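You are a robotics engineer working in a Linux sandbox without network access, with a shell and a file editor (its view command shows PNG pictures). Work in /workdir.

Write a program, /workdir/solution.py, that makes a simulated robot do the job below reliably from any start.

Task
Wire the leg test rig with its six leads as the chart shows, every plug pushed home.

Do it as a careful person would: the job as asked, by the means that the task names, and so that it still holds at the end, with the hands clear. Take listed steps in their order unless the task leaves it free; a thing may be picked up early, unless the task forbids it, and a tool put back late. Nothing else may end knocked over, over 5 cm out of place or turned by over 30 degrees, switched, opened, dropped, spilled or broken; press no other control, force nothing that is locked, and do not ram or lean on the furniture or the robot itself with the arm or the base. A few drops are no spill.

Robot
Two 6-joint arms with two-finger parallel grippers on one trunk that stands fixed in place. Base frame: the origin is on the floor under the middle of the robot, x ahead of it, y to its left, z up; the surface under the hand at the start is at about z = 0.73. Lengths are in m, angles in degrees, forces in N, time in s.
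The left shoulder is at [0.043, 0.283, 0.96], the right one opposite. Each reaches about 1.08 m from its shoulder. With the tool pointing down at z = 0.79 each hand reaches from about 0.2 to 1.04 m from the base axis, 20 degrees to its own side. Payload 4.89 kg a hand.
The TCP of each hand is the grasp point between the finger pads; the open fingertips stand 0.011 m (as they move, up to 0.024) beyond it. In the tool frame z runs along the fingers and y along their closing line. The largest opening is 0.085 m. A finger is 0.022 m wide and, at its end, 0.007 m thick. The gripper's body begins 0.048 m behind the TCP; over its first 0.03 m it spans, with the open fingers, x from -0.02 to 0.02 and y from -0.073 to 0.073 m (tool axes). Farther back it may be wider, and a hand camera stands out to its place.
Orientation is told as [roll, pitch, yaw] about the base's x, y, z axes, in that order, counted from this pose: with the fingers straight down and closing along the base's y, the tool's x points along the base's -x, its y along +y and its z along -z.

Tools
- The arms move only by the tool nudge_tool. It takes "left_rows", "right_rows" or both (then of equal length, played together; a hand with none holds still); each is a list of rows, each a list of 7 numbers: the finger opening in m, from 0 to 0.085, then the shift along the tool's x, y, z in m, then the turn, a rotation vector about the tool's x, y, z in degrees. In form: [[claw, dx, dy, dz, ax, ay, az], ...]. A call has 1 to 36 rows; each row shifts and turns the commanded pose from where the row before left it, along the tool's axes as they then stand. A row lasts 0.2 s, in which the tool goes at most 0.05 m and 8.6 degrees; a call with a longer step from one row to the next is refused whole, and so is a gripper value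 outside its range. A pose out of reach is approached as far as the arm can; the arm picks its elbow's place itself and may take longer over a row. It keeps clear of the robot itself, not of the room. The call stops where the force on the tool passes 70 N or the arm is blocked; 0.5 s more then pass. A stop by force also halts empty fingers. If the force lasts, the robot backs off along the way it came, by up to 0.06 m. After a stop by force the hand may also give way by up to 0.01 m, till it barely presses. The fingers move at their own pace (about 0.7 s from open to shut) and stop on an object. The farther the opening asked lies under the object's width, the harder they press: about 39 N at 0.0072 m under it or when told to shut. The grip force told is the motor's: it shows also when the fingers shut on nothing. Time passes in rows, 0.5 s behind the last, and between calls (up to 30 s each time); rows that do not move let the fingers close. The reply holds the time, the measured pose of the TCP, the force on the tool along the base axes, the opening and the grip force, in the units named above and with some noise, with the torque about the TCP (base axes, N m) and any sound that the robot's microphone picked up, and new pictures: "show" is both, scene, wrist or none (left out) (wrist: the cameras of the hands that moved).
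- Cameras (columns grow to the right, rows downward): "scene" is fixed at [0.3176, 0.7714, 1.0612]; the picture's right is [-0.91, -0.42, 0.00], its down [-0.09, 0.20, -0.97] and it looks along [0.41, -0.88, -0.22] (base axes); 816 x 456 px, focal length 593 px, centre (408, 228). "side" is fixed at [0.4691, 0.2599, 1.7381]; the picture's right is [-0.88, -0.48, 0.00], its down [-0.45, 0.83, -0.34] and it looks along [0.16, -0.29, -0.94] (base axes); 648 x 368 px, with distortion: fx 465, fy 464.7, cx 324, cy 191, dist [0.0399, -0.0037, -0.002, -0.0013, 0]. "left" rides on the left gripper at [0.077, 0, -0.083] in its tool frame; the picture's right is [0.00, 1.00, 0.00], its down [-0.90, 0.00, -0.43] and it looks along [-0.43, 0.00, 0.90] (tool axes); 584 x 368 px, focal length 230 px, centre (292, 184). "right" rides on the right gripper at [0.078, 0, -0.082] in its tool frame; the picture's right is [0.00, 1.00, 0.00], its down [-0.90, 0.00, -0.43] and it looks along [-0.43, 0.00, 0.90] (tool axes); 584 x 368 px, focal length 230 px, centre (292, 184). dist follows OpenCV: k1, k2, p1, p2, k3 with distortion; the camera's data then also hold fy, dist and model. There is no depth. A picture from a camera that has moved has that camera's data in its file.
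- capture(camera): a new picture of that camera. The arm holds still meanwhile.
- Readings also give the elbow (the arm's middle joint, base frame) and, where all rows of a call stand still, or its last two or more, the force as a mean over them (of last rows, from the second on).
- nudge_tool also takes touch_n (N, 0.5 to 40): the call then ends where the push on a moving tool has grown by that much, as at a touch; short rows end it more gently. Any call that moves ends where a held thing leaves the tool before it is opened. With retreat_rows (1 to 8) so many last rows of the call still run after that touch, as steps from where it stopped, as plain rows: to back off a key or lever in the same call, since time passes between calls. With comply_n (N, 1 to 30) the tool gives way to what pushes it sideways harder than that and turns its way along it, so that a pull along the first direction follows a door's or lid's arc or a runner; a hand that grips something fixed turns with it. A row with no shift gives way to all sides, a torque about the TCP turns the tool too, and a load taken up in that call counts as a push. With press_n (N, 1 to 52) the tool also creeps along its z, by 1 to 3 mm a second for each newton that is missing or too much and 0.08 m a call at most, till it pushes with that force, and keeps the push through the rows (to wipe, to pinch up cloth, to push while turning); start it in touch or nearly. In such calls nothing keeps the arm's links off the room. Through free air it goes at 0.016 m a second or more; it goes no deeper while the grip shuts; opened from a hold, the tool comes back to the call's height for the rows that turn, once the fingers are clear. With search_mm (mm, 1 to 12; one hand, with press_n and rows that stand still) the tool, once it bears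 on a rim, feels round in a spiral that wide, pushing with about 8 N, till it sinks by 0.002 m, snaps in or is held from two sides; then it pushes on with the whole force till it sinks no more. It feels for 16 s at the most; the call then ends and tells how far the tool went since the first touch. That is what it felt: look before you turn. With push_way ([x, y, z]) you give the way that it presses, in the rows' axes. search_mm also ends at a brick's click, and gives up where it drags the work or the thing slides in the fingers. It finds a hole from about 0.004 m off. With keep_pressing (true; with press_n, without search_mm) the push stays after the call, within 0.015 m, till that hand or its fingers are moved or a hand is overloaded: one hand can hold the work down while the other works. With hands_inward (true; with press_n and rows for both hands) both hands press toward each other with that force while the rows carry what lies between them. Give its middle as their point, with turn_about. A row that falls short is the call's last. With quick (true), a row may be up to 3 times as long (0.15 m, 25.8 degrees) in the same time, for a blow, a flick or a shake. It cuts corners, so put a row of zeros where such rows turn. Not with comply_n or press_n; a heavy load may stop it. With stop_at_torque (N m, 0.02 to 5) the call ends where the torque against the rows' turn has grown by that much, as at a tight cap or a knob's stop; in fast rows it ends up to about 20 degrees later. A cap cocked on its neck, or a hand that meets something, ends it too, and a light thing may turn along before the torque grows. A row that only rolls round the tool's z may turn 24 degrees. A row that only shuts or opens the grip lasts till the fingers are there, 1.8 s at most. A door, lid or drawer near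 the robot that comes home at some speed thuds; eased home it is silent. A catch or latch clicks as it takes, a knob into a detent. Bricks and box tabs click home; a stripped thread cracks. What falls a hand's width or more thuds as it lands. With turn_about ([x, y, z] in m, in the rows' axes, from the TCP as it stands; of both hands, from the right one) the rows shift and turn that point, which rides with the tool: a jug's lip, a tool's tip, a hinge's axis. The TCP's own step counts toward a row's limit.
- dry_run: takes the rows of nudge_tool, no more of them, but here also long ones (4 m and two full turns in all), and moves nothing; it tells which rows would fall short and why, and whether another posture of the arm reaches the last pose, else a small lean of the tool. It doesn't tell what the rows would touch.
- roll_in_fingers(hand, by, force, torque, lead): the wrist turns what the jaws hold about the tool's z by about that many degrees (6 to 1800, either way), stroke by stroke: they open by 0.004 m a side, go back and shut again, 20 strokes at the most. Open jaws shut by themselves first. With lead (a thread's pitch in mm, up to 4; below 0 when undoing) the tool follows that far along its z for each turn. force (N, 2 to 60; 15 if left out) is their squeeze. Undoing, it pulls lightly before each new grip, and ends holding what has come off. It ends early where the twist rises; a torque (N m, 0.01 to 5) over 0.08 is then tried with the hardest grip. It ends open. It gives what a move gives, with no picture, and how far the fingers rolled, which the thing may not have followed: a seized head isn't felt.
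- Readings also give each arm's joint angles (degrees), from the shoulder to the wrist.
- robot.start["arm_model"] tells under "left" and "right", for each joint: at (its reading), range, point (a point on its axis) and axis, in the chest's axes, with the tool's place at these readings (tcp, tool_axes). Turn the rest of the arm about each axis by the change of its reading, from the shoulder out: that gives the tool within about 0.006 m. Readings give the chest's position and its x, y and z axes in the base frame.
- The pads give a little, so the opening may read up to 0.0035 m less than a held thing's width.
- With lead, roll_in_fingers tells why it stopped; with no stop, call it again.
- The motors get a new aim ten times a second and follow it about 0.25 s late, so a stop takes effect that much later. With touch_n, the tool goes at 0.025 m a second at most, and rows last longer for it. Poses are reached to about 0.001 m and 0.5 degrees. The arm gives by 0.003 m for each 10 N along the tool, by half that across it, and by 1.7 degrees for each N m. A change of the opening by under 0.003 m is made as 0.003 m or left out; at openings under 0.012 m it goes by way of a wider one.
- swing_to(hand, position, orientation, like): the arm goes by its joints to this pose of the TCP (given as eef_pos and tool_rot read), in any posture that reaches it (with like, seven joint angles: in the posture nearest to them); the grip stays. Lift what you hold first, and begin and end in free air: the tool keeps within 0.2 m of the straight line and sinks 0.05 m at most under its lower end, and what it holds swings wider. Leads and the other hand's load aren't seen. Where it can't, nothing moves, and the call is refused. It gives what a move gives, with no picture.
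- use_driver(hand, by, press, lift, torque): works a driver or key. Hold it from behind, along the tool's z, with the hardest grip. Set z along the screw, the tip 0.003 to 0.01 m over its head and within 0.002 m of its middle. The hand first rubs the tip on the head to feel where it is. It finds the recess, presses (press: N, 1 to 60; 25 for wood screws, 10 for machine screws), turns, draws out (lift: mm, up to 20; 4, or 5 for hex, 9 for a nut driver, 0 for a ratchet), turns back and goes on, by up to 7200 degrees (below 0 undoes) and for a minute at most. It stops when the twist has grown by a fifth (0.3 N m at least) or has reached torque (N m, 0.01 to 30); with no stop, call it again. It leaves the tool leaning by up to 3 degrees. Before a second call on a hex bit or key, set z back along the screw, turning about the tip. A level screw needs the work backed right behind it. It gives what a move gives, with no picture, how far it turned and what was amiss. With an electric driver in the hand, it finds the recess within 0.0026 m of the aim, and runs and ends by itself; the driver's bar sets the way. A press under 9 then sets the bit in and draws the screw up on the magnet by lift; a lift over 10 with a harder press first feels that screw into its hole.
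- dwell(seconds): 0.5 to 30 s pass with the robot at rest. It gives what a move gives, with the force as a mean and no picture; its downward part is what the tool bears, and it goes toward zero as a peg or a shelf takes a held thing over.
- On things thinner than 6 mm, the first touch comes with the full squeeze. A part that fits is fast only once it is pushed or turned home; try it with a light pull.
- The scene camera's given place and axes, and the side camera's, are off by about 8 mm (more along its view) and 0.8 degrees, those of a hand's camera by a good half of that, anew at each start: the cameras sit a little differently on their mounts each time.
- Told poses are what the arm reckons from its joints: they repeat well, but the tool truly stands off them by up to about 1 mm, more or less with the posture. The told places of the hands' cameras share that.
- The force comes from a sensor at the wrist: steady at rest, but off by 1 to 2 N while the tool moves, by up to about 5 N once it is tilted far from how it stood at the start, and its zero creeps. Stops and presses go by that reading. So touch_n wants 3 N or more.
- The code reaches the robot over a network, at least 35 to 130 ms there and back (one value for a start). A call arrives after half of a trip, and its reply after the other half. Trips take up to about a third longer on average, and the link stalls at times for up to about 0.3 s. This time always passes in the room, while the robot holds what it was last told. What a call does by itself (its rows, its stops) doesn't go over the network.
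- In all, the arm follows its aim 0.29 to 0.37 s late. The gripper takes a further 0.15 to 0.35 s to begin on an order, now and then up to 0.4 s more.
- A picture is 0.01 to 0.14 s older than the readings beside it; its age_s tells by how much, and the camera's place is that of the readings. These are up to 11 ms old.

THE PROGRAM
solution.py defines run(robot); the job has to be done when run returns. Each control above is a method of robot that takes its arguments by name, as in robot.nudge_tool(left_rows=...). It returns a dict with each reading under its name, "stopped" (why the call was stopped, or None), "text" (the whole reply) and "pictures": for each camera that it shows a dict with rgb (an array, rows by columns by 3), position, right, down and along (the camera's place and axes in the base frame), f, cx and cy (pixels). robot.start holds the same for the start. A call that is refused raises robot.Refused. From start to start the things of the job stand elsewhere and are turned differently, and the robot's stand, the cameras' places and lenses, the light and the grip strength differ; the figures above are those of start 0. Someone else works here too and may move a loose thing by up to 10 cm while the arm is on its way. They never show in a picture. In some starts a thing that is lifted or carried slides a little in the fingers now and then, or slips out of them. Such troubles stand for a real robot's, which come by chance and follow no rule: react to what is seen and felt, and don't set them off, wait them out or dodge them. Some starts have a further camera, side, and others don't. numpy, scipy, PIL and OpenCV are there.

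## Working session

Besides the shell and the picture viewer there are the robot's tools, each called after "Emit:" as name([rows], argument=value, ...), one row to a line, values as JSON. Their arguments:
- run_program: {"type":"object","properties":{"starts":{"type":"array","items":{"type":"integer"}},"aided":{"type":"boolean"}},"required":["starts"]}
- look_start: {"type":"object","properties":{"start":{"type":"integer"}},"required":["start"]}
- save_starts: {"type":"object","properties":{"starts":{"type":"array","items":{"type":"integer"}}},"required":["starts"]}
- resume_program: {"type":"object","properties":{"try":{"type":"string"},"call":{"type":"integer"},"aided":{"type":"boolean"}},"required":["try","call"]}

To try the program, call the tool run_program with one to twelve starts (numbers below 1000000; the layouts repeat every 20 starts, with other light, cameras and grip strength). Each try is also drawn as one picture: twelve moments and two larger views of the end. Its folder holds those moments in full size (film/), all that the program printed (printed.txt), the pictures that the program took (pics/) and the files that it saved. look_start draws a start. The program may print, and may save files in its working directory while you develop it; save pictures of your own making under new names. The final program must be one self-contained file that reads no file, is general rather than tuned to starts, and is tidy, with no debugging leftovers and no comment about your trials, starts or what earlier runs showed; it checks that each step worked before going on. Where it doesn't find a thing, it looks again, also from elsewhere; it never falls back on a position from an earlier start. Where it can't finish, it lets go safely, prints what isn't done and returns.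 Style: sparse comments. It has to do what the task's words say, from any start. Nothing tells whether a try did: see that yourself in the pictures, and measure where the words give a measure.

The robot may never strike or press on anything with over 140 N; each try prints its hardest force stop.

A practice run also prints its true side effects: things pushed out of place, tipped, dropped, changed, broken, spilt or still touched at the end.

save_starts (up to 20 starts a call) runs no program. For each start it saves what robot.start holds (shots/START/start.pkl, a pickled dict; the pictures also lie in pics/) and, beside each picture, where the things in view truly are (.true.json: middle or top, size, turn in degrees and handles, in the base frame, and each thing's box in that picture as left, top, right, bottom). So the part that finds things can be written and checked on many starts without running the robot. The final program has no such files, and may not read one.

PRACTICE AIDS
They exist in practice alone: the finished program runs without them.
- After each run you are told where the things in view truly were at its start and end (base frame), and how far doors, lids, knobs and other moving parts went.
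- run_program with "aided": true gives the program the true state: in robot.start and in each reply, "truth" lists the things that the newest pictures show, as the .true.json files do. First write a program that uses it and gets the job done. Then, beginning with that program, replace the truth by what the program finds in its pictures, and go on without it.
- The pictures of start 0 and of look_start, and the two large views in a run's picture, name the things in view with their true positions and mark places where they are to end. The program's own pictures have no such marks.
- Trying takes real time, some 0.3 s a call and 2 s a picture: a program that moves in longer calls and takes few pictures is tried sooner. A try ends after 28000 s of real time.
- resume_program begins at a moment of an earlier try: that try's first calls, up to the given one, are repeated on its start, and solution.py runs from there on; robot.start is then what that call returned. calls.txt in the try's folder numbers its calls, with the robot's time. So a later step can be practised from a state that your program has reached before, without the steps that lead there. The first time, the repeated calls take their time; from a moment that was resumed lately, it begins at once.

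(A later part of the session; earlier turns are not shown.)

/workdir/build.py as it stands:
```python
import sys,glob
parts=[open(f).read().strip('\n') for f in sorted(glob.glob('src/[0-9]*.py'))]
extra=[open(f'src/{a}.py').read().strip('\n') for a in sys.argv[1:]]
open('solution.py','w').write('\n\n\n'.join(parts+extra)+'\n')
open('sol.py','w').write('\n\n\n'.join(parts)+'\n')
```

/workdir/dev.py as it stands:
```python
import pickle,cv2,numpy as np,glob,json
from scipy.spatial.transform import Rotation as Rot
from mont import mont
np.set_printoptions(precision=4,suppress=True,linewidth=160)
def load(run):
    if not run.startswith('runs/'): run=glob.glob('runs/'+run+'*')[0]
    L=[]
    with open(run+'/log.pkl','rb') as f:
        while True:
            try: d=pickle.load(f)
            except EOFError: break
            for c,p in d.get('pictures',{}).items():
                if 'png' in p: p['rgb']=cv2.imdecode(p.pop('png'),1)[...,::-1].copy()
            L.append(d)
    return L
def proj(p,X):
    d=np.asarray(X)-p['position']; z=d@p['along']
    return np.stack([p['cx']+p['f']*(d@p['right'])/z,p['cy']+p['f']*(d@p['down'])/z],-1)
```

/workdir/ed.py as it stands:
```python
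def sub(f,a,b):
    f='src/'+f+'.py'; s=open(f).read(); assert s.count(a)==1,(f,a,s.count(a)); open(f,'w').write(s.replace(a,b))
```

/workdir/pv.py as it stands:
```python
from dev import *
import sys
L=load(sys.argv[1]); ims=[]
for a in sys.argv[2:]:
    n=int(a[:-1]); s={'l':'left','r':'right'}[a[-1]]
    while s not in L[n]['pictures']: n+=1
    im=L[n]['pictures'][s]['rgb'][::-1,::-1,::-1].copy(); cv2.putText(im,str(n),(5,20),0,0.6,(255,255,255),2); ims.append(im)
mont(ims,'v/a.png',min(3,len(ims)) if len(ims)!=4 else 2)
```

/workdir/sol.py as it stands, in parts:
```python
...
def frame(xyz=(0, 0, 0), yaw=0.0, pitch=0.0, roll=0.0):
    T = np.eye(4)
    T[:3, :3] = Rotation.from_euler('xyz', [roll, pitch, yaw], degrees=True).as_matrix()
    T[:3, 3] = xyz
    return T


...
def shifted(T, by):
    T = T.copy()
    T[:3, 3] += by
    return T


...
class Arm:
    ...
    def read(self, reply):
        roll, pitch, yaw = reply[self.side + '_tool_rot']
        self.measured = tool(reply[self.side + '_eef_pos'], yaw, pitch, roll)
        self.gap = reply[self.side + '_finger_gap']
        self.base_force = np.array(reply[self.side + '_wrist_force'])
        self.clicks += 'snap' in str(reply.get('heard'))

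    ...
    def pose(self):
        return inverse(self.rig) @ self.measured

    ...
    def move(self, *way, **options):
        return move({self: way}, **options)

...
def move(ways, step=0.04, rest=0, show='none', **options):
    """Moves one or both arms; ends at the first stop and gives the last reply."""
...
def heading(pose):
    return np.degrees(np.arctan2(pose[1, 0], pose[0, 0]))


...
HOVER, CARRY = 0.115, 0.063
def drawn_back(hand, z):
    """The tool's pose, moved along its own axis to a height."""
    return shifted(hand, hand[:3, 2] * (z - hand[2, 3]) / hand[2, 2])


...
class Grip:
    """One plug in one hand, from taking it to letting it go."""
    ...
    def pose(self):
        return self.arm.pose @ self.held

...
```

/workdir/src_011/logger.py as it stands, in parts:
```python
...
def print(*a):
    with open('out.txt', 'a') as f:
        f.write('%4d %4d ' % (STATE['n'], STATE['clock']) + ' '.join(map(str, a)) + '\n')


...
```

Emit:
run_program(starts=[54,55,59,50,41,42,43,44,45,46])

```text
start 54: the program ran to its end; ended at 698 s after 269 calls; force stops 0; side effects: none; picture: runs/012_start54/film.png
truly, at the start (base frame, m): power lead middle [0.548, 0.247, 0.733]; power plug middle [0.645, 0.296, 0.736], turned -91.0 degrees; power plug middle [0.643, 0.192, 0.736], turned -91.0 degrees; sensor lead middle [0.465, 0.058, 0.733]; sensor plug middle [0.571, 0.072, 0.736], turned -107.0 degrees; sensor plug middle [0.544, -0.014, 0.736], turned -107.0 degrees; sensor lead middle [0.553, 0.001, 0.735]; sensor plug middle [0.651, 0.038, 0.736], turned -92.0 degrees; sensor plug middle [0.648, -0.052, 0.736], turned -92.0 degrees; bus lead middle [0.464, -0.083, 0.733]; bus plug middle [0.547, -0.059, 0.736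], turned -93.0 degrees; bus plug middle [0.543, -0.114, 0.737], turned -91.0 degrees; bus lead middle [0.602, -0.122, 0.733]; bus plug middle [0.687, -0.123, 0.736], turned -110.0 degrees; bus plug middle [0.668, -0.176, 0.736], turned -110.0 degrees; bus lead middle [0.529, -0.377, 0.733]
truly, at the end (base frame, m): power lead middle [0.613, 0.147, 0.758]; power plug middle [0.696, 0.25, 0.772], turned -90.0 degrees; power plug middle [0.696, 0.045, 0.772], turned -90.0 degrees; sensor lead middle [0.611, 0.088, 0.759]; sensor plug middle [0.698, 0.18, 0.772], turned -90.0 degrees; sensor plug middle [0.698, -0.005, 0.772], turned -90.0 degrees; sensor lead middle [0.61, 0.034, 0.756]; sensor plug middle [0.699, 0.115, 0.772], turned -90.0 degrees; sensor plug middle [0.698, -0.055, 0.772], turned -90.0 degrees; bus lead middle [0.618, -0.259, 0.763]; bus plug middle [0.698, -0.225, 0.772], turned -90.0 degrees; bus plug middle [0.698, -0.29, 0.772], turned -90.0 degrees; bus lead middle [0.618, -0.14, 0.764]; bus plug middle [0.698, -0.105, 0.772], turned -90.0 degrees; bus plug middle [0.698, -0.175, 0.772], turned -90.0 degrees; bus lead middle [0.619, -0.377, 0.764]

start 55: the program ran to its end; ended at 736 s after 275 calls; force stops 0; side effects: none; picture: runs/012_start55/film.png
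truly, at the start (base frame, m): power lead middle [0.574, 0.29, 0.733]; power plug middle [0.63, 0.383, 0.736], turned -59.0 degrees; power plug middle [0.683, 0.294, 0.736], turned -59.0 degrees; sensor lead middle [0.473, 0.142, 0.733]; sensor plug middle [0.565, 0.197, 0.736], turned -84.0 degrees; sensor plug middle [0.574, 0.108, 0.736], turned -84.0 degrees; sensor lead middle [0.56, 0.038, 0.733]; sensor plug middle [0.667, 0.038, 0.736], turned -115.0 degrees; sensor plug middle [0.63, -0.043, 0.736], turned -115.0 degrees; bus lead middle [0.482, -0.103, 0.733]; bus plug middle [0.563, -0.078, 0.736], turned -92.0 degrees; bus plug middle [0.562, -0.134, 0.736], turned -92.0 degrees; bus lead middle [0.569, -0.174, 0.733]; bus plug middle [0.653, -0.154, 0.736], turned -96.0 degrees; bus plug middle [0.647, -0.209, 0.736], turned -96.0 degrees; bus lead middle [0.604, -0.374, 0.733]
truly, at the end (base frame, m): power lead middle [0.614, 0.197, 0.756]; power plug middle [0.696, 0.3, 0.772], turned -89.0 degrees; power plug middle [0.696, 0.095, 0.772], turned -90.0 degrees; sensor lead middle [0.611, 0.138, 0.756]; sensor plug middle [0.698, 0.23, 0.772], turned -90.0 degrees; sensor plug middle [0.698, 0.045, 0.772], turned -90.0 degrees; sensor lead middle [0.609, 0.08, 0.758]; sensor plug middle [0.698, 0.165, 0.772], turned -90.0 degrees; sensor plug middle [0.698, -0.005, 0.772], turned -90.0 degrees; bus lead middle [0.618, -0.09, 0.764]; bus plug middle [0.698, -0.055, 0.772], turned -90.0 degrees; bus plug middle [0.698, -0.125, 0.772], turned -90.0 degrees; bus lead middle [0.618, -0.209, 0.765]; bus plug middle [0.698, -0.175, 0.772], turned -90.0 degrees; bus plug middle [0.698, -0.24, 0.772], turned -90.0 degrees; bus lead middle [0.618, -0.327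, 0.765]

start 59: the program ran to its end; ended at 703 s after 271 calls; force stops 0; side effects: none; picture: runs/012_start59/film.png
truly, at the start (base frame, m): power lead middle [0.726, 0.338, 0.733]; power plug middle [0.824, 0.385, 0.736], turned -92.0 degrees; power plug middle [0.82, 0.282, 0.736], turned -92.0 degrees; sensor lead middle [0.637, 0.102, 0.733]; sensor plug middle [0.739, 0.137, 0.736], turned -96.0 degrees; sensor plug middle [0.729, 0.047, 0.736], turned -96.0 degrees; sensor lead middle [0.737, 0.083, 0.735]; sensor plug middle [0.834, 0.138, 0.736], turned -92.0 degrees; sensor plug middle [0.831, 0.048, 0.736], turned -92.0 degrees; bus lead middle [0.651, -0.039, 0.733]; bus plug middle [0.736, -0.049, 0.736], turned -116.0 degrees; bus plug middle [0.711, -0.1, 0.737], turned -116.0 degrees; bus lead middle [0.707, -0.112, 0.733]; bus plug middle [0.79, -0.131, 0.736], turned -122.0 degrees; bus plug middle [0.76, -0.179, 0.736], turned -122.0 degrees; bus lead middle [0.648, -0.282, 0.733]
truly, at the end (base frame, m): power lead middle [0.763, 0.247, 0.758]; power plug middle [0.846, 0.35, 0.772], turned -90.0 degrees; power plug middle [0.846, 0.145, 0.772], turned -90.0 degrees; sensor lead middle [0.761, 0.188, 0.759]; sensor plug middle [0.848, 0.28, 0.772], turned -90.0 degrees; sensor plug middle [0.848, 0.095, 0.772], turned -90.0 degrees; sensor lead middle [0.76, 0.122, 0.756]; sensor plug middle [0.848, 0.215, 0.772], turned -90.0 degrees; sensor plug middle [0.848, 0.045, 0.772], turned -90.0 degrees; bus lead middle [0.768, -0.04, 0.765]; bus plug middle [0.848, -0.005, 0.772], turned -90.0 degrees; bus plug middle [0.848, -0.075, 0.772], turned -90.0 degrees; bus lead middle [0.768, -0.157, 0.764];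 bus plug middle [0.848, -0.125, 0.772], turned -90.0 degrees; bus plug middle [0.848, -0.19, 0.772], turned -90.0 degrees; bus lead middle [0.769, -0.277, 0.764]

start 50: the program ran to its end; ended at 691 s after 272 calls; force stops 0; side effects: none; picture: runs/012_start50/film.png
truly, at the start (base frame, m): power lead middle [0.663, 0.359, 0.733]; power plug middle [0.771, 0.352, 0.736], turned -122.0 degrees; power plug middle [0.717, 0.264, 0.736], turned -122.0 degrees; sensor lead middle [0.573, 0.153, 0.734]; sensor plug middle [0.676, 0.182, 0.736], turned -99.0 degrees; sensor plug middle [0.662, 0.093, 0.737], turned -99.0 degrees; sensor lead middle [0.65, 0.097, 0.733]; sensor plug middle [0.755, 0.117, 0.736], turned -105.0 degrees; sensor plug middle [0.732, 0.03, 0.736], turned -105.0 degrees; bus lead middle [0.69, -0.083, 0.733]; bus plug middle [0.775, -0.08, 0.736], turned -107.0 degrees; bus plug middle [0.759, -0.134, 0.736], turned -107.0 degrees; bus lead middle [0.57, -0.226, 0.733]; bus plug middle [0.637, -0.173, 0.736], turned -71.0 degrees; bus plug middle [0.655, -0.226, 0.736], turned -71.0 degrees; bus lead middle [0.621, -0.319, 0.733]
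truly, at the end (base frame, m): power lead middle [0.713, 0.197, 0.76]; power plug middle [0.796, 0.3, 0.772], turned -90.0 degrees; power plug middle [0.796, 0.095, 0.772], turned -90.0 degrees; sensor lead middle [0.712, 0.138, 0.757]; sensor plug middle [0.798, 0.23, 0.772], turned -90.0 degrees; sensor plug middle [0.798, 0.045, 0.772], turned -90.0 degrees; sensor lead middle [0.71, 0.08, 0.754]; sensor plug middle [0.798, 0.165, 0.772], turned -90.0 degrees; sensor plug middle [0.798, -0.005, 0.772], turned -90.0 degrees; bus lead middle [0.718, -0.09, 0.764]; bus plug middle [0.798, -0.055, 0.772], turned -90.0 degrees; bus plug middle [0.798, -0.125, 0.772], turned -90.0 degrees; bus lead middle [0.718, -0.208, 0.764]; bus plug middle [0.798, -0.175, 0.772], turned -90.0 degrees; bus plug middle [0.798, -0.24, 0.772], turned -90.0 degrees; bus lead middle [0.718, -0.327, 0.765]

start 41: the program ran to its end; ended at 692 s after 279 calls; force stops 0; side effects: none; picture: runs/012_start41/film.png
truly, at the start (base frame, m): power lead middle [0.565, 0.293, 0.733]; power plug middle [0.664, 0.337, 0.736], turned -95.0 degrees; power plug middle [0.656, 0.233, 0.736], turned -95.0 degrees; sensor lead middle [0.477, 0.087, 0.733]; sensor plug middle [0.536, 0.177, 0.736], turned -58.0 degrees; sensor plug middle [0.583, 0.1, 0.736], turned -58.0 degrees; sensor lead middle [0.575, 0.062, 0.734]; sensor plug middle [0.666, 0.11, 0.736], turned -84.0 degrees; sensor plug middle [0.676, 0.021, 0.736], turned -84.0 degrees; bus lead middle [0.589, -0.04, 0.733]; bus plug middle [0.674, -0.034, 0.736], turned -104.0 degrees; bus plug middle [0.66, -0.088, 0.736], turned -104.0 degrees; bus lead middle [0.59, -0.187, 0.733]; bus plug middle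 [0.675, -0.193, 0.736], turned -113.0 degrees; bus plug middle [0.653, -0.245, 0.736], turned -113.0 degrees; bus lead middle [0.508, -0.367, 0.733]
truly, at the end (base frame, m): power lead middle [0.613, 0.197, 0.759]; power plug middle [0.696, 0.3, 0.772], turned -90.0 degrees; power plug middle [0.696, 0.095, 0.772], turned -90.0 degrees; sensor lead middle [0.611, 0.138, 0.76]; sensor plug middle [0.698, 0.23, 0.772], turned -90.0 degrees; sensor plug middle [0.698, 0.045, 0.772], turned -90.0 degrees; sensor lead middle [0.61, 0.084, 0.757]; sensor plug middle [0.698, 0.165, 0.772], turned -90.0 degrees; sensor plug middle [0.698, -0.005, 0.772], turned -90.0 degrees; bus lead middle [0.618, -0.089, 0.763]; bus plug middle [0.698, -0.055, 0.772], turned -90.0 degrees; bus plug middle [0.698, -0.125, 0.771], turned -90.0 degrees; bus lead middle [0.618, -0.207, 0.764]; bus plug middle [0.698, -0.175, 0.772], turned -90.0 degrees; bus plug middle [0.698, -0.24, 0.772], turned -90.0 degrees; bus lead middle [0.618, -0.327, 0.765]

start 42: the program ran to its end; ended at 672 s after 256 calls; force stops 0; side effects: none; picture: runs/012_start42/film.png
truly, at the start (base frame, m): power lead middle [0.524, 0.295, 0.733]; power plug middle [0.631, 0.31, 0.736], turned -111.0 degrees; power plug middle [0.596, 0.212, 0.737], turned -111.0 degrees; sensor lead middle [0.613, 0.187, 0.733]; sensor plug middle [0.688, 0.264, 0.736], turned -71.0 degrees; sensor plug middle [0.72, 0.18, 0.736], turned -68.0 degrees; sensor lead middle [0.563, 0.102, 0.734]; sensor plug middle [0.671, 0.129, 0.737], turned -98.0 degrees; sensor plug middle [0.647, 0.04, 0.736], turned -101.0 degrees; bus lead middle [0.627, -0.013, 0.733]; bus plug middle [0.712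, -0.019, 0.736], turned -113.0 degrees; bus plug middle [0.69, -0.071, 0.736], turned -113.0 degrees; bus lead middle [0.597, -0.12, 0.733]; bus plug middle [0.68, -0.138, 0.736], turned -121.0 degrees; bus plug middle [0.651, -0.186, 0.736], turned -121.0 degrees; bus lead middle [0.525, -0.29, 0.733]
truly, at the end (base frame, m): power lead middle [0.663, 0.247, 0.76]; power plug middle [0.746, 0.35, 0.772], turned -90.0 degrees; power plug middle [0.746, 0.145, 0.772], turned -90.0 degrees; sensor lead middle [0.662, 0.19, 0.755]; sensor plug middle [0.748, 0.28, 0.772], turned -90.0 degrees; sensor plug middle [0.748, 0.095, 0.772], turned -91.0 degrees; sensor lead middle [0.659, 0.13, 0.757]; sensor plug middle [0.748, 0.215, 0.772], turned -90.0 degrees; sensor plug middle [0.748, 0.045, 0.772], turned -90.0 degrees; bus lead middle [0.668, -0.04, 0.763]; bus plug middle [0.748, -0.005, 0.772], turned -90.0 degrees; bus plug middle [0.748, -0.075, 0.771], turned -90.0 degrees; bus lead middle [0.668, -0.157, 0.765]; bus plug middle [0.748, -0.125, 0.772], turned -90.0 degrees; bus plug middle [0.748, -0.19, 0.772], turned -90.0 degrees; bus lead middle [0.669, -0.277, 0.764]

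start 43: the program ran to its end; ended at 649 s after 256 calls; force stops 0; side effects: none; picture: runs/012_start43/film.png
truly, at the start (base frame, m): power lead middle [0.68, 0.38, 0.733]; power plug middle [0.788, 0.368, 0.736], turned -125.0 degrees; power plug middle [0.728, 0.283, 0.736], turned -125.0 degrees; sensor lead middle [0.676, 0.186, 0.733]; sensor plug middle [0.769, 0.239, 0.736], turned -85.0 degrees; sensor plug middle [0.777, 0.149, 0.736], turned -85.0 degrees; sensor lead middle [0.587, 0.019, 0.733]; sensor plug middle [0.675, 0.08, 0.736], turned -80.0 degrees; sensor plug middle [0.69, -0.009, 0.736], turned -80.0 degrees; bus lead middle [0.699, -0.133, 0.733]; bus plug middle [0.772, -0.09, 0.736], turned -79.0 degrees; bus plug middle [0.783, -0.145, 0.736], turned -79.0 degrees; bus lead middle [0.569, -0.196, 0.733]; bus plug middle [0.652, -0.178, 0.736], turned -97.0 degrees; bus plug middle [0.646, -0.234, 0.736], turned -97.0 degrees; bus lead middle [0.703, -0.32, 0.733]
truly, at the end (base frame, m): power lead middle [0.713, 0.198, 0.759]; power plug middle [0.796, 0.3, 0.772], turned -90.0 degrees; power plug middle [0.796, 0.095, 0.772], turned -90.0 degrees; sensor lead middle [0.712, 0.138, 0.755]; sensor plug middle [0.798, 0.23, 0.772], turned -90.0 degrees; sensor plug middle [0.798, 0.045, 0.772], turned -90.0 degrees; sensor lead middle [0.71, 0.08, 0.756]; sensor plug middle [0.798, 0.165, 0.772], turned -90.0 degrees; sensor plug middle [0.798, -0.005, 0.772], turned -90.0 degrees; bus lead middle [0.718, -0.089, 0.764]; bus plug middle [0.798, -0.055, 0.772], turned -90.0 degrees; bus plug middle [0.798, -0.125, 0.772], turned -90.0 degrees; bus lead middle [0.718, -0.207, 0.765]; bus plug middle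 [0.798, -0.174, 0.772], turned -90.0 degrees; bus plug middle [0.798, -0.239, 0.772], turned -90.0 degrees; bus lead middle [0.719, -0.327, 0.764]

start 44: the program ran to its end; ended at 655 s after 258 calls; force stops 0; side effects: none; picture: runs/012_start44/film.png
truly, at the start (base frame, m): power lead middle [0.559, 0.209, 0.733]; power plug middle [0.645, 0.276, 0.736], turned -81.0 degrees; power plug middle [0.661, 0.173, 0.736], turned -81.0 degrees; sensor lead middle [0.585, 0.009, 0.734]; sensor plug middle [0.665, 0.078, 0.736], turned -74.0 degrees; sensor plug middle [0.691, -0.008, 0.736], turned -75.0 degrees; sensor lead middle [0.613, -0.015, 0.733]; sensor plug middle [0.706, 0.038, 0.736], turned -85.0 degrees; sensor plug middle [0.713, -0.052, 0.736], turned -85.0 degrees; bus lead middle [0.599, -0.204, 0.733]; bus plug middle [0.683, -0.192, 0.736], turned -101.0 degrees; bus plug middle [0.673, -0.247, 0.736], turned -101.0 degrees; bus lead middle [0.559, -0.335, 0.735]; bus plug middle [0.634, -0.297, 0.736], turned -83.0 degrees; bus plug middle [0.643, -0.352, 0.737], turned -84.0 degrees; bus lead middle [0.574, -0.385, 0.733]
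truly, at the end (base frame, m): power lead middle [0.663, 0.097, 0.76]; power plug middle [0.746, 0.2, 0.772], turned -90.0 degrees; power plug middle [0.746, -0.005, 0.772], turned -90.0 degrees; sensor lead middle [0.661, 0.038, 0.758]; sensor plug middle [0.748, 0.13, 0.772], turned -90.0 degrees; sensor plug middle [0.748, -0.055, 0.772], turned -90.0 degrees; sensor lead middle [0.66, -0.02, 0.755]; sensor plug middle [0.748, 0.065, 0.772], turned -90.0 degrees; sensor plug middle [0.748, -0.105, 0.772], turned -90.0 degrees; bus lead middle [0.668, -0.19, 0.764]; bus plug middle [0.748, -0.155, 0.772], turned -90.0 degrees; bus plug middle [0.748, -0.225, 0.772], turned -90.0 degrees; bus lead middle [0.668, -0.307, 0.764]; bus plug middle [0.748, -0.275, 0.772], turned -90.0 degrees; bus plug middle [0.748, -0.34, 0.772], turned -90.0 degrees; bus lead middle [0.669, -0.427, 0.764]

start 45: the program ran to its end; ended at 736 s after 283 calls; force stops 0; side effects: none; picture: runs/012_start45/film.png
truly, at the start (base frame, m): power lead middle [0.601, 0.327, 0.733]; power plug middle [0.703, 0.364, 0.736], turned -99.0 degrees; power plug middle [0.687, 0.261, 0.736], turned -99.0 degrees; sensor lead middle [0.555, 0.17, 0.733]; sensor plug middle [0.659, 0.196, 0.736], turned -102.0 degrees; sensor plug middle [0.642, 0.105, 0.737], turned -102.0 degrees; sensor lead middle [0.675, 0.109, 0.733]; sensor plug middle [0.754, 0.18, 0.736], turned -73.0 degrees; sensor plug middle [0.781, 0.094, 0.736], turned -73.0 degrees; bus lead middle [0.613, 0.041, 0.733]; bus plug middle [0.698, 0.036, 0.736], turned -111.0 degrees; bus plug middle [0.677, -0.016, 0.736], turned -113.0 degrees; bus lead middle [0.621, -0.119, 0.733]; bus plug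 middle [0.7, -0.088, 0.736], turned -88.0 degrees; bus plug middle [0.703, -0.144, 0.736], turned -88.0 degrees; bus lead middle [0.622, -0.227, 0.733]
truly, at the end (base frame, m): power lead middle [0.714, 0.297, 0.758]; power plug middle [0.796, 0.4, 0.772], turned -90.0 degrees; power plug middle [0.796, 0.195, 0.772], turned -90.0 degrees; sensor lead middle [0.711, 0.237, 0.759]; sensor plug middle [0.798, 0.33, 0.772], turned -90.0 degrees; sensor plug middle [0.798, 0.145, 0.772], turned -90.0 degrees; sensor lead middle [0.71, 0.18, 0.754]; sensor plug middle [0.798, 0.265, 0.772], turned -90.0 degrees; sensor plug middle [0.798, 0.095, 0.772], turned -90.0 degrees; bus lead middle [0.718, 0.01, 0.765]; bus plug middle [0.798, 0.045, 0.772], turned -90.0 degrees; bus plug middle [0.798, -0.025, 0.772], turned -90.0 degrees; bus lead middle [0.718, -0.107, 0.764]; bus plug middle [0.798, -0.075, 0.772], turned -90.0 degrees; bus plug middle [0.798, -0.14, 0.772], turned -90.0 degrees; bus lead middle [0.718, -0.227, 0.765]

start 46: the program ran to its end; ended at 706 s after 275 calls; force stops 0; side effects: none; picture: runs/012_start46/film.png
truly, at the start (base frame, m): power lead middle [0.485, 0.31, 0.733]; power plug middle [0.593, 0.323, 0.736], turned -112.0 degrees; power plug middle [0.554, 0.226, 0.736], turned -112.0 degrees; sensor lead middle [0.433, 0.056, 0.733]; sensor plug middle [0.531, 0.098, 0.736], turned -92.0 degrees; sensor plug middle [0.529, 0.009, 0.737], turned -91.0 degrees; sensor lead middle [0.572, 0.021, 0.733]; sensor plug middle [0.651, 0.088, 0.736], turned -68.0 degrees; sensor plug middle [0.684, 0.004, 0.736], turned -69.0 degrees; bus lead middle [0.602, -0.089, 0.733]; bus plug middle [0.677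, -0.05, 0.736], turned -82.0 degrees; bus plug middle [0.685, -0.105, 0.736], turned -82.0 degrees; bus lead middle [0.479, -0.249, 0.733]; bus plug middle [0.554, -0.21, 0.736], turned -82.0 degrees; bus plug middle [0.562, -0.265, 0.736], turned -82.0 degrees; bus lead middle [0.52, -0.383, 0.733]
truly, at the end (base frame, m): power lead middle [0.613, 0.198, 0.759]; power plug middle [0.696, 0.3, 0.772], turned -90.0 degrees; power plug middle [0.696, 0.095, 0.772], turned -90.0 degrees; sensor lead middle [0.613, 0.143, 0.757]; sensor plug middle [0.698, 0.23, 0.772], turned -90.0 degrees; sensor plug middle [0.698, 0.045, 0.772], turned -90.0 degrees; sensor lead middle [0.611, 0.087, 0.754]; sensor plug middle [0.698, 0.165, 0.772], turned -90.0 degrees; sensor plug middle [0.698, -0.005, 0.772], turned -90.0 degrees; bus lead middle [0.618, -0.089, 0.764]; bus plug middle [0.698, -0.055, 0.772], turned -90.0 degrees; bus plug middle [0.698, -0.125, 0.772], turned -90.0 degrees; bus lead middle [0.618, -0.207, 0.764]; bus plug middle [0.698, -0.175, 0.772], turned -90.0 degrees; bus plug middle [0.698, -0.24, 0.772], turned -90.0 degrees; bus lead middle [0.619, -0.327, 0.765]
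```

```bash
cd /workdir && cp -r src src_012 && cat > summ.py <<'E'
import sys,glob,re
for d in sorted(glob.glob('runs/'+sys.argv[1]+'*'),key=lambda s:int(s.split('start')[1])):
    L=open(d+'/out.txt').read().splitlines()
    last=[l for l in L if ' scene ' in l][-1]
    depths=[float(x) for x in re.findall(r'\(\d+, (-?[\d.]+)\)',last)] or [0]
    print('==',d,'moves',sum(' MOVE ' in l or ' MEND ' in l for l in L),'seated',len(depths),'depth',min(depths),max(depths),'clicks',sum(l.endswith('click 1') for l in L), 'stage2+',sum('push2' in l for l in L)-12,'slides',sum(' slide ' in l for l in L))
    for l in L:
        w=l.split()
        if len(w)<4: print('  ',l); continue
        bad=(w[2] not in('scene','MOVE','hover','down','gap','held','carry','slid','socket','ready','push1','push2','hooked','click','slide')
          or w[2]=='MOVE' and ('-> None' in l or float(re.search(r'\] ([\d.]+) \[',l.split('->')[1]).group(1))>2)
          or w[2]=='hover' and (float(w[3])<0.55 or max(abs(float(x)) for x in re.findall(r'-?\d+\.\d*',l.split('[')[1]))>2.5)
          or w[2] in('down','push1','push2') and w[3]=='True' or w[2]=='carry' and w[3]!='None'
          or w[2]=='gap' and not(.012<float(w[3])<.017) or w[2]=='held' and float(w[3])<0.45
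          or w[2]=='slid' and (float(w[3])<0.4 or float(w[4])>2.8) or w[2]=='socket' and float(w[3])<0.75
          or w[2]=='hooked' and float(w[3])>0.03 or w[2]=='click' and w[3]!='1' or w[2]=='slide' and w[4]=='True'
          or w[2]=='scene' and w[3]!='12')
        if bad: print('  ',re.sub(r' +',' ',l.replace('the force on the tool changed by as much as was asked; the commanded pose now lies on the row\'s line, as far along as the tool got','touch'))[:int(sys.argv[2]) if len(sys.argv)>2 else 130])
E
python3 summ.py 012
```

```text
== runs/012_start41 moves 14 seated 12 depth -0.0 1.5 clicks 12 stage2+ 4 slides 1
    61 156 push1 True [10.6 -0. 1. ] [-1.9 -0.1 -1.1]
    64 160 push1 True [9.2 1. 0.5] [ 1.1 -2.7 -1.3]
    75 181 MEND yellow 7 False [-10. -0.002 0.016 0.0015 0. ] 0.0
    85 204 click 0
    110 268 MOVE blue [-0.128 -0.202 0.007] 33 -> None [-20. -0.002 0.009 0.0015 0.35 ] 0.5 ['G2:0.4', 'R0:0.7', 'B1:6.8', 'Y8:0.5']
    192 467 push1 True [5.1 0.3 0.2] [-1.4 -1. 0.1]
    266 659 slid 0.73 3.2 [-0.9 0.5 -1.2] y -0.88 -1.01
== runs/012_start42 moves 13 seated 12 depth -0.3 0.5 clicks 12 stage2+ 1 slides 1
    186 484 MOVE red [-0.116 -0.153 0.007] -10 -> 3 [-10. -0.002 0.016 0.005 0.4 ] 6.7 ['R3:7.8', 'Y8:0.8']
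    186 484 TOW? 6.7 1.0 (array([-0.164, -0.137, 0.026]), array([-0.226, -0.095, 0.032]))
    190 494 towed False 0.0028 [-0.5 -0.8 -0.4]
    190 494 tow gap 0.0028
== runs/012_start43 moves 13 seated 12 depth -0.4 1.2 clicks 12 stage2+ 1 slides 1
    71 182 MOVE green [-0.125 -0.208 0.007] 44 -> 2 [-30. -0.007 0.016 0.0015 0.8 ] 6.0 ['G2:7.1', 'R3:1.2', 'Y6:0.4', 'Y11:0.3', 'Y8
    71 182 TOW? 6.0 0.7 (array([-0.155, -0.235, 0.026]), array([-0.189, -0.271, 0.032]))
    75 192 towed False 0.0027 [-0.6 0.4 0.1]
    75 192 tow gap 0.0027
    130 341 push1 True [ 5.8 0.3 -0.2] [-1.9 -0.6 1.8]
    168 432 push1 True [8.4 0.5 0.3] [-0.7 1.1 -0.6]
== runs/012_start44 moves 13 seated 12 depth -0.4 0.7 clicks 12 stage2+ 1 slides 0
    14 42 MOVE blue [-0.097 -0.123 0.007] 16 -> None [-10. -0.002 0.016 0.0015 0. ] 0.0 ['G2:2.0', 'B4:6.4', 'R3:1.1', 'Y6:0.6', 'Y8:
    172 441 push1 True [5.5 0.2 0.1] [-0.2 0.5 -0.6]
    248 628 push1 True [ 5.7 0.1 -0.3] [-0.1 -0.1 -1.3]
== runs/012_start45 moves 15 seated 12 depth -0.4 0.8 clicks 12 stage2+ 1 slides 2
    61 157 push1 True [ 6. 0.3 -0.1] [ 1.6 -0.5 0.1]
    186 477 MOVE blue [-0.125 -0.155 0.006] 46 -> 1 [-30. -0.007 0.016 0.0015 0.8 ] 8.5 ['B1:8.9', 'Y8:0.7']
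    186 477 TOW? 8.5 1.3 (array([-0.202, -0.258, 0.026]), array([-0.201, -0.288, 0.032]))
    190 486 towed False 0.0027 [-0.1 0.7 0. ]
    190 486 tow gap 0.0027
    198 511 MOVE blue [-0.148 -0.171 0.007] 57 -> 1 [-20. -0.007 0.009 0.005 1.05 ] 4.1 ['B1:4.6', 'Y8:0.7']
    198 511 TOW? 4.1 1.1 (array([-0.17 , -0.205, 0.026]), array([-0.225, -0.289, 0.032]))
    202 523 towed False 0.0023 [ 0. -0.2 0. ]
    202 523 tow gap 0.0023
    267 690 MEND red 0 False [-10. -0.002 0.016 0.0015 0. ] 0.0
    273 707 held 0.33 [ 1.3 -0.1 0. ]
    277 712 click 0
== runs/012_start46 moves 14 seated 12 depth -0.4 1.0 clicks 12 stage2+ 2 slides 3
    71 187 MOVE green [-0.025 -0.296 0.008] -12 -> None [-10. -0.002 0.016 0.0015 0. ] 0.0 ['B1:3.0', 'G5:4.3', 'R0:1.1', 'Y7:0.5', '
    111 291 gap 0.0 [ 0. -1. 5.4]
    166 432 push1 True [ 7.2 0.2 -0.4] [-1.9 0.3 0.9]
== runs/012_start50 moves 14 seated 12 depth 0.6 1.2 clicks 12 stage2+ 1 slides 2
    76 195 gap 0.0 [-1.7 0.5 4.4]
    136 351 click 0
    141 361 MEND yellow 8 False [-10. -0.002 0.016 0.0015 0. ] 0.0
== runs/012_start54 moves 14 seated 12 depth 0.1 1.5 clicks 12 stage2+ 1 slides 2
    111 289 MOVE blue [-0.14 -0.218 0.006] -54 -> 4 [-10. -0.002 0.016 0.0015 0. ] 6.6 ['B4:7.8', 'Y10:0.7', 'Y6:0.6', 'Y8:1.5']
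    111 289 TOW? 6.6 1.0 (array([-0.17 , -0.176, 0.026]), array([-0.211, -0.113, 0.032]))
    115 300 towed False 0.003 [-1.4 -0.6 -0.9]
    115 300 tow gap 0.003
    237 612 MOVE yellow [-0.133 -0.4 0.008] 84 -> 8 [-10. -0.002 0.016 0.0015 0. ] 7.1 ['Y8:9.6']
    237 612 TOW? 7.1 1.3 (array([-0.154, -0.524, 0.026]), array([-0.145, -0.552, 0.032]))
    241 622 towed False 0.003 [-0.2 0.4 0.7]
    241 622 tow gap 0.003
    257 668 slid 0.84 3.3 [-0.7 -0.6 -0.6] y 0.53 0.4
== runs/012_start55 moves 14 seated 12 depth -0.6 1.1 clicks 12 stage2+ 2 slides 2
    52 149 MOVE green [-0.045 -0.261 0.006] -25 -> None [-10. -0.002 0.016 0.0015 0. ] 0.2 ['B1:1.3', 'G5:5.8', 'Y10:1.5', 'Y9:0.5', 
    259 689 MEND yellow 11 False [-10. -0.002 0.016 0.0015 0. ] 0.0
    269 713 click 0
== runs/012_start59 moves 14 seated 12 depth 0.3 1.2 clicks 12 stage2+ 0 slides 2
    14 41 MOVE blue [-0.123 -0.213 0.006] -6 -> None [-10. -0.002 0.016 0.005 0.4 ] 0.4 ['G2:0.4', 'R0:0.6', 'B1:6.8', 'Y10:1.1', 'Y6
    125 327 MOVE blue [-0.122 -0.246 0.006] -58 -> 4 [ 0. -0.002 0.009 0.0015 0.6 ] 4.5 ['B4:7.1', 'Y6:1.4', 'Y8:1.2', 'Y10:1.1']
    125 327 TOW? 4.5 1.3 (array([-0.159, -0.187, 0.026]), array([-0.212, -0.102, 0.032]))
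    129 339 towed False 0.0031 [-0.1 -0.1 0.3]
    129 339 tow gap 0.0031
    184 487 push1 True [ 5.7 -0.2 -0.1] [-0.8 -0.2 0.1]
    214 567 hover 0.54 [-0.6 -1.2 -1.8]
```

```bash
cd /workdir && awk '$1>=100 && $1<=135' runs/012_start46/out.txt | cut -c1-220; echo; awk '$1>=66 && $1<=160' runs/012_start50/out.txt | cut -c1-220
```

```text
 100  260   click 1
 105  273 scene 12 [(1, 0.7), (2, 0.9), (10, -0.3), (11, -0.5)]
 106  283 MOVE blue [-0.151 -0.177  0.007] 47 -> 4 [-20.     -0.002   0.016   0.005   0.55 ] 0.8 ['B4:1.3', 'G5:0.6', 'R0:1.1', 'Y7:0.5', 'Y8:1.0']
 107  285   hover 0.8 [ 0.2 -0.3 -0.4]
 109  289   down False [-0.4  0.1  0.7] [-0.4 -0.6  1.8]
 111  291   gap 0.0 [ 0.  -1.   5.4]
 118  308 scene 12 [(1, 0.8), (2, 1.1), (10, 0.0), (11, 0.2)]
 119  317 MOVE blue [-0.134 -0.176  0.007] 0 -> 4 [-10.      -0.002    0.009    0.0015   0.2   ] 0.6 ['B4:1.1', 'G5:0.7', 'R0:1.1', 'Y7:0.5', 'Y8:1.0']
 120  319   hover 0.83 [-0.2 -0.2 -0.2]
 122  322   down False [ 0.1  0.2 -0.2] [-0.2 -0.1  1. ]
 124  324   gap 0.0132 [ 0.2 -0.1  0.8]
 124  324   held 0.77 [ 0.3 -0.  -0. ]
 125  334   carry None 0.0127 [0.4 0.2 0.8]
 126  335   slid 0.77 0.1 [ 0.3  0.1 -0.3] y -1.2 -1.26
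 126  335   hooked 0.0
 126  335   socket 0.98 [ 0.    0.03 -0.02]
 127  336   ready [-0.17  0.4   0.29] [-0.2 -0.4  0.4]
 128  338   push1 False [ 4.8  0.1 -0.3] [-9.5  0.4  1.7]
 129  341   push2 False snap [-0.3 -0.  -0.2] [-13.    0.2   2.6]
 132  344   click 1

  70  177 scene 12 [(1, 0.8), (2, 1.0), (5, 0.5)]
  71  187 MOVE blue [-0.119 -0.24   0.007] -11 -> 4 [-20.     -0.007   0.016   0.005   0.85 ] 1.0 ['B4:2.1', 'Y6:0.4', 'R3:1.1', 'Y9:1.1', 'Y11:0.7']
  72  189   hover 0.78 [ 0.4 -0.2 -0.5]
  74  193   down False [-0.5  0.3  0.7] [-1.3  0.6  1.4]
  76  195   gap 0.0 [-1.7  0.5  4.4]
  83  211 scene 12 [(1, 1.0), (2, 1.2), (5, 0.2)]
  84  221 MOVE blue [-0.111 -0.243  0.007] -50 -> 4 [-20.     -0.002   0.016   0.005   0.55 ] 0.9 ['B4:1.9', 'R3:1.1', 'Y6:0.4', 'Y11:0.7', 'Y9:1.1']
  85  224   hover 0.79 [ 0.3 -0.4 -0.7]
  87  228   down False [ 0.3  0.2 -0. ] [-0.3  1.1  0.6]
  89  230   gap 0.0132 [-0.7  0.9  1.1]
  89  230   held 0.8 [-0.4 -0.6 -0. ]
  90  238   carry None 0.0127 [-0.6  0.6  0.1]
  91  239   slid 0.64 0.5 [-0.   0.5 -0.2] y 0.09 0.18
  91  239   hooked 0.0
  91  239   socket 0.98 [ 0.   -0.22 -0.03]
  92  240   ready [-0.08  0.43 -0.62] [-0.9 -0.2  0.4]
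  93  243   push1 False [ 5.3 -0.4 -0.2] [-8.7  3.4  1. ]
  94  245   push2 False snap [-0.4 -0.4 -0.2] [-12.6   3.6   1.8]
  97  248   click 1
 102  262 scene 12 [(1, 1.3), (4, 1.0), (2, 1.4), (5, 0.4)]
 103  273 MOVE yellow [-0.156 -0.526  0.007] 20 -> 9 [-10.      -0.002    0.016    0.0015   0.    ] 0.1 ['Y9:1.1', 'R3:1.1', 'Y6:0.4', 'Y11:0.7']
 104  274   hover 0.8 [-0.2 -0.1 -0.4]
 106  278   down False [ 0.3 -0.1  0. ] [ 0.4 -0.3 -0.1]
 108  280   gap 0.016 [ 0.5 -0.5  0.1]
 108  280   held 0.73 [0.4 1.2 0. ]
 109  289   carry None 0.016 [0.6 0.1 0.3]
 110  290   slid 0.65 0.3 [-0.   0.  -0.1] y 1.25 1.22
 110  290   hooked 0.0
 110  290   socket 0.92 [0.   0.01 0.57]
 111  291   ready [ 0.23 -0.47  0.2 ] [-0.1 -0.1  0.1]
 112  294   push1 False [ 5.1  0.  -0.1] [-5.6 -0.7 -1.8]
 113  296   push2 False snap [-1. -0.  0.] [-8.4 -1.2  0.6]
 116  300   click 1
 121  311 scene 12 [(1, 1.1), (4, 0.6), (2, 1.3), (5, 0.4), (9, 0.5)]
 122  322 MOVE yellow [-0.132 -0.441  0.007] 70 -> 8 [-10.      -0.002    0.016    0.0015   0.    ] 0.6 ['Y8:1.0', 'R3:1.1', 'Y6:0.4', 'Y11:0.7']
 123  325   hover 0.83 [-0.2  0.5 -0.9]
 125  329   down False [ 0.6  0.1 -0.5] [-1.   0.1  0.5]
 127  331   gap 0.016 [-0.7  0.3  1. ]
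 127  331   held 0.73 [ 0.1 -0.4 -0. ]
 128  333   slide 0.009 False
 129  340   carry None 0.016 [-0.6  0.2  0.3]
 130  342   slid 0.51 2.6 [-0.8  0.7 -0.9] y 1.52 1.22
 130  342   hooked 0.0
 130  342   socket 0.9 [0.   0.16 0.29]
 131  343   ready [-0.14 -0.16  0.2 ] [-0.4 -0.3 -0.6]
 132  345   push1 False [ 4.7 -0.1  0.8] [-5.1 -0.7 -1.4]
 133  347   push2 False None [ 0.1 -0.   0.6] [-11.3  -2.8   1.3]
 136  351   click 0
 141  361 scene 12 [(1, 1.1), (4, 0.7), (2, 1.2), (5, 0.6), (8, -1.3), (9, 0.6)]
 141  361 MEND yellow 8 False [-10.      -0.002    0.016    0.0015   0.    ] 0.0
 145  377   down False [ 0.2 -0.8 -0.5] [-0.5 -0.2  0.7]
 147  380   gap 0.016 [-0.3  1.2  0.7]
 147  380   held 0.54 [ 0.   0.1 -0. ]
 148  382   push2 False snap [-0.1  0.1  0. ] [-9.7  1.8  3.3]
 151  386   click 1
 156  397 scene 12 [(1, 1.1), (4, 0.8), (2, 1.4), (5, 0.5), (8, 0.3), (9, 0.6)]
 157  406 MOVE red [-0.093 -0.036  0.006] -32 -> 3 [-10.      -0.002    0.016    0.0015   0.    ] 0.1 ['R3:1.1', 'Y6:0.4', 'Y11:0.7']
 158  408   hover 0.81 [-0.4 -0.3  0.4]
 160  411   down False [-0.9  0.5  0.6] [-0.5  0.9  0.4]
```

```bash
cd /workdir && awk '$1>=50 && $1<=92' runs/012_start41/out.txt | cut -c1-200; echo; grep scene runs/012_start45/out.txt | cut -c1-200 | tail -8;  grep scene runs/012_start55/out.txt | cut -c1-200 | tail -4; cat runs/012_start45/printed.txt | head
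```

```text
  51  126 scene 12 [(10, 0.4), (11, 0.7)]
  52  138 MOVE yellow [-0.051 -0.387  0.006] -14 -> 7 [-10.      -0.002    0.016    0.0015   0.    ] 0.0 ['Y7:0.4', 'G2:0.4', 'R0:0.7', 'B1:6.8', 'Y8:0.5']
  53  140   hover 0.82 [0.3 0.1 0.1]
  55  143   down False [ 0.1 -0.   0.2] [ 0.2 -0.2 -1.1]
  57  146   gap 0.016 [ 0.1 -0.4 -0.4]
  57  146   held 0.7 [-0.2  0.2  0. ]
  58  152   carry None 0.016 [ 0.1 -0.2  0. ]
  59  153   slid 0.63 1.9 [-0.2 -0.1 -0.3] y 0.75 0.75
  59  153   hooked 0.0
  59  153   socket 0.95 [ 0.   -0.07  0.23]
  60  154   ready [0.07 0.38 1.02] [-0.6  0.6 -0.3]
  61  156   push1 True [10.6 -0.   1. ] [-1.9 -0.1 -1.1]
  63  158   ready [-1.19 -0.23 -0.12] [ 0.5 -0.2 -1. ]
  64  160   push1 True [9.2 1.  0.5] [ 1.1 -2.7 -1.3]
  65  163   push2 False None [5.1 1.2 0.4] [-21.9  -8.7   2.5]
  66  165   push2 False None [4.3 1.4 0.1] [-27.1 -11.1   2.8]
  67  166   push2 False None [ 3.6  1.1 -0.1] [-30.7 -10.4   3.3]
  70  170   click 1
  75  181 scene 12 [(7, -1.0), (10, 0.1), (11, 0.4)]
  75  181 MEND yellow 7 False [-10.      -0.002    0.016    0.0015   0.    ] 0.0
  79  196   down False [ 0.4  0.9 -0.5] [-0.1  0.1 -0.6]
  81  198   gap 0.016 [-0.2 -0.1 -0.2]
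  81  198   held 0.54 [-0.6 -0.1 -0. ]
  82  200   push2 False None [0.1 0.2 0.1] [-10.6  -1.6   2.5]
  85  204   click 0
  90  214 scene 12 [(7, 0.4), (10, 0.4), (11, 0.2)]
  91  225 MOVE yellow [-0.035 -0.343  0.006] 20 -> 6 [-10.      -0.002    0.016    0.0015   0.    ] 0.0 ['Y6:0.2', 'Y8:0.5', 'G2:0.4', 'R0:0.7', 'B1:6.8']
  92  227   hover 0.82 [0.4 0.3 0.1]

 166  422 scene 12 [(0, -0.5), (3, 0.5), (2, 0.6), (5, 0.3), (6, 0.2), (7, 0.2), (10, 0.5), (11, 0.3)]
 185  469 scene 12 [(0, -0.2), (3, 0.3), (4, 0.1), (2, 0.8), (5, 0.3), (6, 0.2), (7, 0.2), (10, 0.5), (11, 0.4)]
 197  502 scene 12 [(0, 0.3), (3, 0.5), (4, 0.2), (2, 0.9), (5, 0.5), (6, 0.0), (7, 0.2), (10, 0.3), (11, 0.5)]
 209  538 scene 12 [(0, -0.3), (3, 0.6), (4, 0.3), (2, 0.9), (5, 0.4), (6, 0.2), (7, 0.1), (10, 0.2), (11, 0.1)]
 228  595 scene 12 [(0, -0.6), (3, 0.4), (1, 0.1), (4, 0.0), (2, 0.7), (5, 0.1), (6, 0.3), (7, -0.1), (10, 0.2), (11, 0.1)]
 247  643 scene 12 [(0, 0.0), (3, 0.4), (1, 0.1), (4, -0.2), (2, 0.6), (5, 0.1), (6, -0.1), (7, -0.1), (8, 0.0), (10, 0.3), (11, 0.9)]
 267  690 scene 12 [(0, -0.7), (3, 0.7), (1, 0.2), (4, 0.2), (2, 0.6), (5, 0.3), (6, 0.2), (7, 0.1), (8, 0.2), (9, 0.4), (10, 0.3), (11, 0.1)]
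 282  726 scene 12 [(0, -0.4), (3, 0.4), (1, 0.1), (4, 0.2), (2, 0.8), (5, 0.3), (6, 0.5), (7, 0.0), (8, 0.2), (9, 0.4), (10, 0.4), (11, 0.5)]
 220  586 scene 12 [(0, 0.2), (3, 0.5), (1, 0.6), (4, 0.5), (2, 0.8), (5, 0.6), (8, 0.0), (9, 0.0), (10, -0.3), (11, -0.4)]
 239  638 scene 12 [(0, 0.2), (3, 0.6), (1, 0.5), (4, 0.4), (2, 0.9), (5, 0.5), (6, 0.2), (8, -0.0), (9, -0.2), (10, -0.4), (11, -0.6)]
 259  689 scene 12 [(0, 0.2), (3, 0.6), (1, 0.9), (4, 0.6), (2, 1.1), (5, 0.4), (6, 0.0), (7, -0.1), (8, 0.1), (9, -0.2), (10, -0.4), (11, -0.8)]
 274  726 scene 12 [(0, 0.3), (3, 0.6), (1, 0.9), (4, 0.4), (2, 1.1), (5, 0.6), (6, -0.0), (7, 0.1), (8, -0.0), (9, -0.2), (10, -0.6), (11, 0.4)]
```

```bash
cd /workdir && cat > t15.py <<'E'
import glob,re,collections
S=collections.defaultdict(lambda:[0,0,0,0,[]])
for d in sorted(glob.glob('runs/01[0-9]*')):
    cur=None
    for l in open(d+'/out.txt'):
        w=l.split()
        if len(w)<3: continue
        if w[2]=='MOVE':
            g=re.search(r'-> \S+ \[([^\]]*)\]',l).group(1).split(); cur=(w[3]=='yellow',float(g[0]),float(g[1]),float(g[3]))
        elif w[2] in('MEND','TOW?'): cur=None
        elif cur and w[2]=='gap':
            S[cur][0]+=1
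            if not .012<float(w[3])<.017: S[cur][1]+=1
        elif cur and w[2]=='slid': S[cur][4].append(float(w[4]))
        elif cur and w[2]=='push1' and w[3]=='True': S[cur][2]+=1
import numpy as np
for k in sorted(S): print(k,'n',S[k][0],'miss',S[k][1],'push1stop',S[k][2],'slid',np.round(np.percentile(S[k][4] or [0],[50,90,100]),1))
E
python3 t15.py; python3 pv.py 012_start46 107l 111l 120l 124l; cp v/a.png v/b.png
```

```text
(False, -30.0, -0.002, 0.0015) n 3 miss 0 push1stop 0 slid [0.9 1.1 1.1]
(False, -30.0, -0.002, 0.005) n 2 miss 1 push1stop 0 slid [0. 0. 0.]
(False, -20.0, -0.007, 0.0015) n 2 miss 0 push1stop 2 slid [0.4 0.7 0.8]
(False, -20.0, -0.007, 0.005) n 3 miss 1 push1stop 0 slid [1.  1.3 1.4]
(False, -20.0, -0.002, 0.0015) n 12 miss 0 push1stop 2 slid [0.8 1.2 1.4]
(False, -20.0, -0.002, 0.005) n 4 miss 1 push1stop 0 slid [0.5 0.9 1. ]
(False, -10.0, -0.007, 0.0015) n 1 miss 0 push1stop 0 slid [0.3 0.3 0.3]
(False, -10.0, -0.002, 0.0015) n 164 miss 0 push1stop 15 slid [0.6 1.5 3.2]
(False, -10.0, -0.002, 0.005) n 6 miss 0 push1stop 0 slid [0.1 0.7 0.8]
(False, 0.0, -0.002, 0.0015) n 2 miss 0 push1stop 0 slid [0.4 0.6 0.6]
(True, -30.0, -0.002, 0.0015) n 1 miss 0 push1stop 0 slid [1.4 1.4 1.4]
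(True, -20.0, -0.002, 0.0015) n 10 miss 0 push1stop 0 slid [0.7 1.9 2. ]
(True, -20.0, -0.002, 0.005) n 1 miss 0 push1stop 0 slid [1. 1. 1.]
(True, -10.0, -0.002, 0.0015) n 169 miss 0 push1stop 26 slid [0.9 1.9 3.7]
(True, -10.0, -0.002, 0.005) n 1 miss 0 push1stop 0 slid [1. 1. 1.]
```

View /workdir/v/b.png

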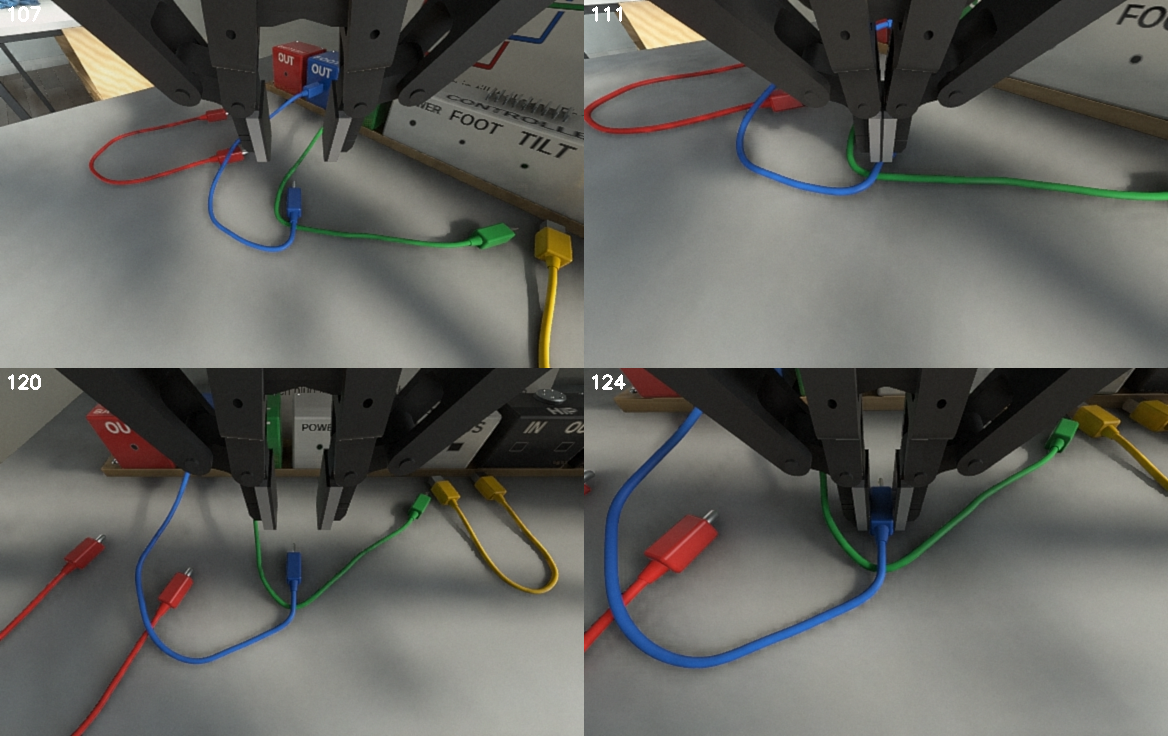

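```bash
cd /workdir && cat > /tmp/e.py <<'E'
from ed import sub
sub('60_plan', "if p > -30 or h < 0.005])", "if p > -20 or h < 0.005])")
sub('70_hand', """            if arm.clicks > clicks or reply['stopped'] or self.pose[0, 3] > home[0, 3] - 0.0004:
""", """            if arm.clicks > clicks or reply['stopped'] or beyond > 0.005 and self.pose[0, 3] > home[0, 3]:
""")
E
PYTHONPATH=. python3 /tmp/e.py
cat > src/faults.py <<'E'
import random
FAULT = dict(rng=None, left=5)
_carry = Grip.carry


def faulty_carry(self, goal):
    if FAULT['rng'] is None:
        FAULT['rng'] = random.Random(int(np.sum(self.arm.robot.start['pictures']['left']['rgb'].astype(np.int64))))
    rng = FAULT['rng']
    if FAULT['left'] <= 0 or goal[2, 3] < 0.035 or rng.random() > 0.4:
        return _carry(self, goal)
    FAULT['left'] -= 1
    kind = rng.random()
    if kind < 0.2:
        err = frame((rng.uniform(-0.004, 0.004), 0, rng.uniform(-0.003, 0.003)), pitch=rng.uniform(-10, 10))
        print('  FAULT slide', (err[:3, 3] * 1000).round(1))
        self.held, self.seen = self.held @ err, self.seen @ err
        return _carry(self, goal)
    start = self.arm.aimed
    here = start @ self.held
    lifted = drawn_back(start, start[2, 3] + max(CARRY - here[2, 3], 0)) @ self.held
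    share = rng.choice([0, rng.random(), rng.random(), 1, 2])
    over = shifted(goal, (0, 0, CARRY - goal[2, 3]))
    clear = shifted(lifted, (min(0, -0.04 - lifted[0, 3]), 0, 0))
    if share == 2:
        way = [lifted, clear, over, goal]
    else:
        mid = frame(clear[:3, 3] * (1 - share) + over[:3, 3] * share, heading(clear) * (1 - share))
        way = [lifted, clear, mid]
    self.move(*way, touch_n=6.5)
    print('  FAULT drop', round(share, 2), self.pose[:3, 3].round(3))
    self.arm.claw = 0.024
    self.arm.move()
    self.arm.claw = 0
    self.arm.move()
    print('  FAULT gap', self.arm.gap)
    return False


Grip.carry = faulty_carry
E
python3 build.py logger faults && python3 -c "import solution"
```

```text
(no output)
```

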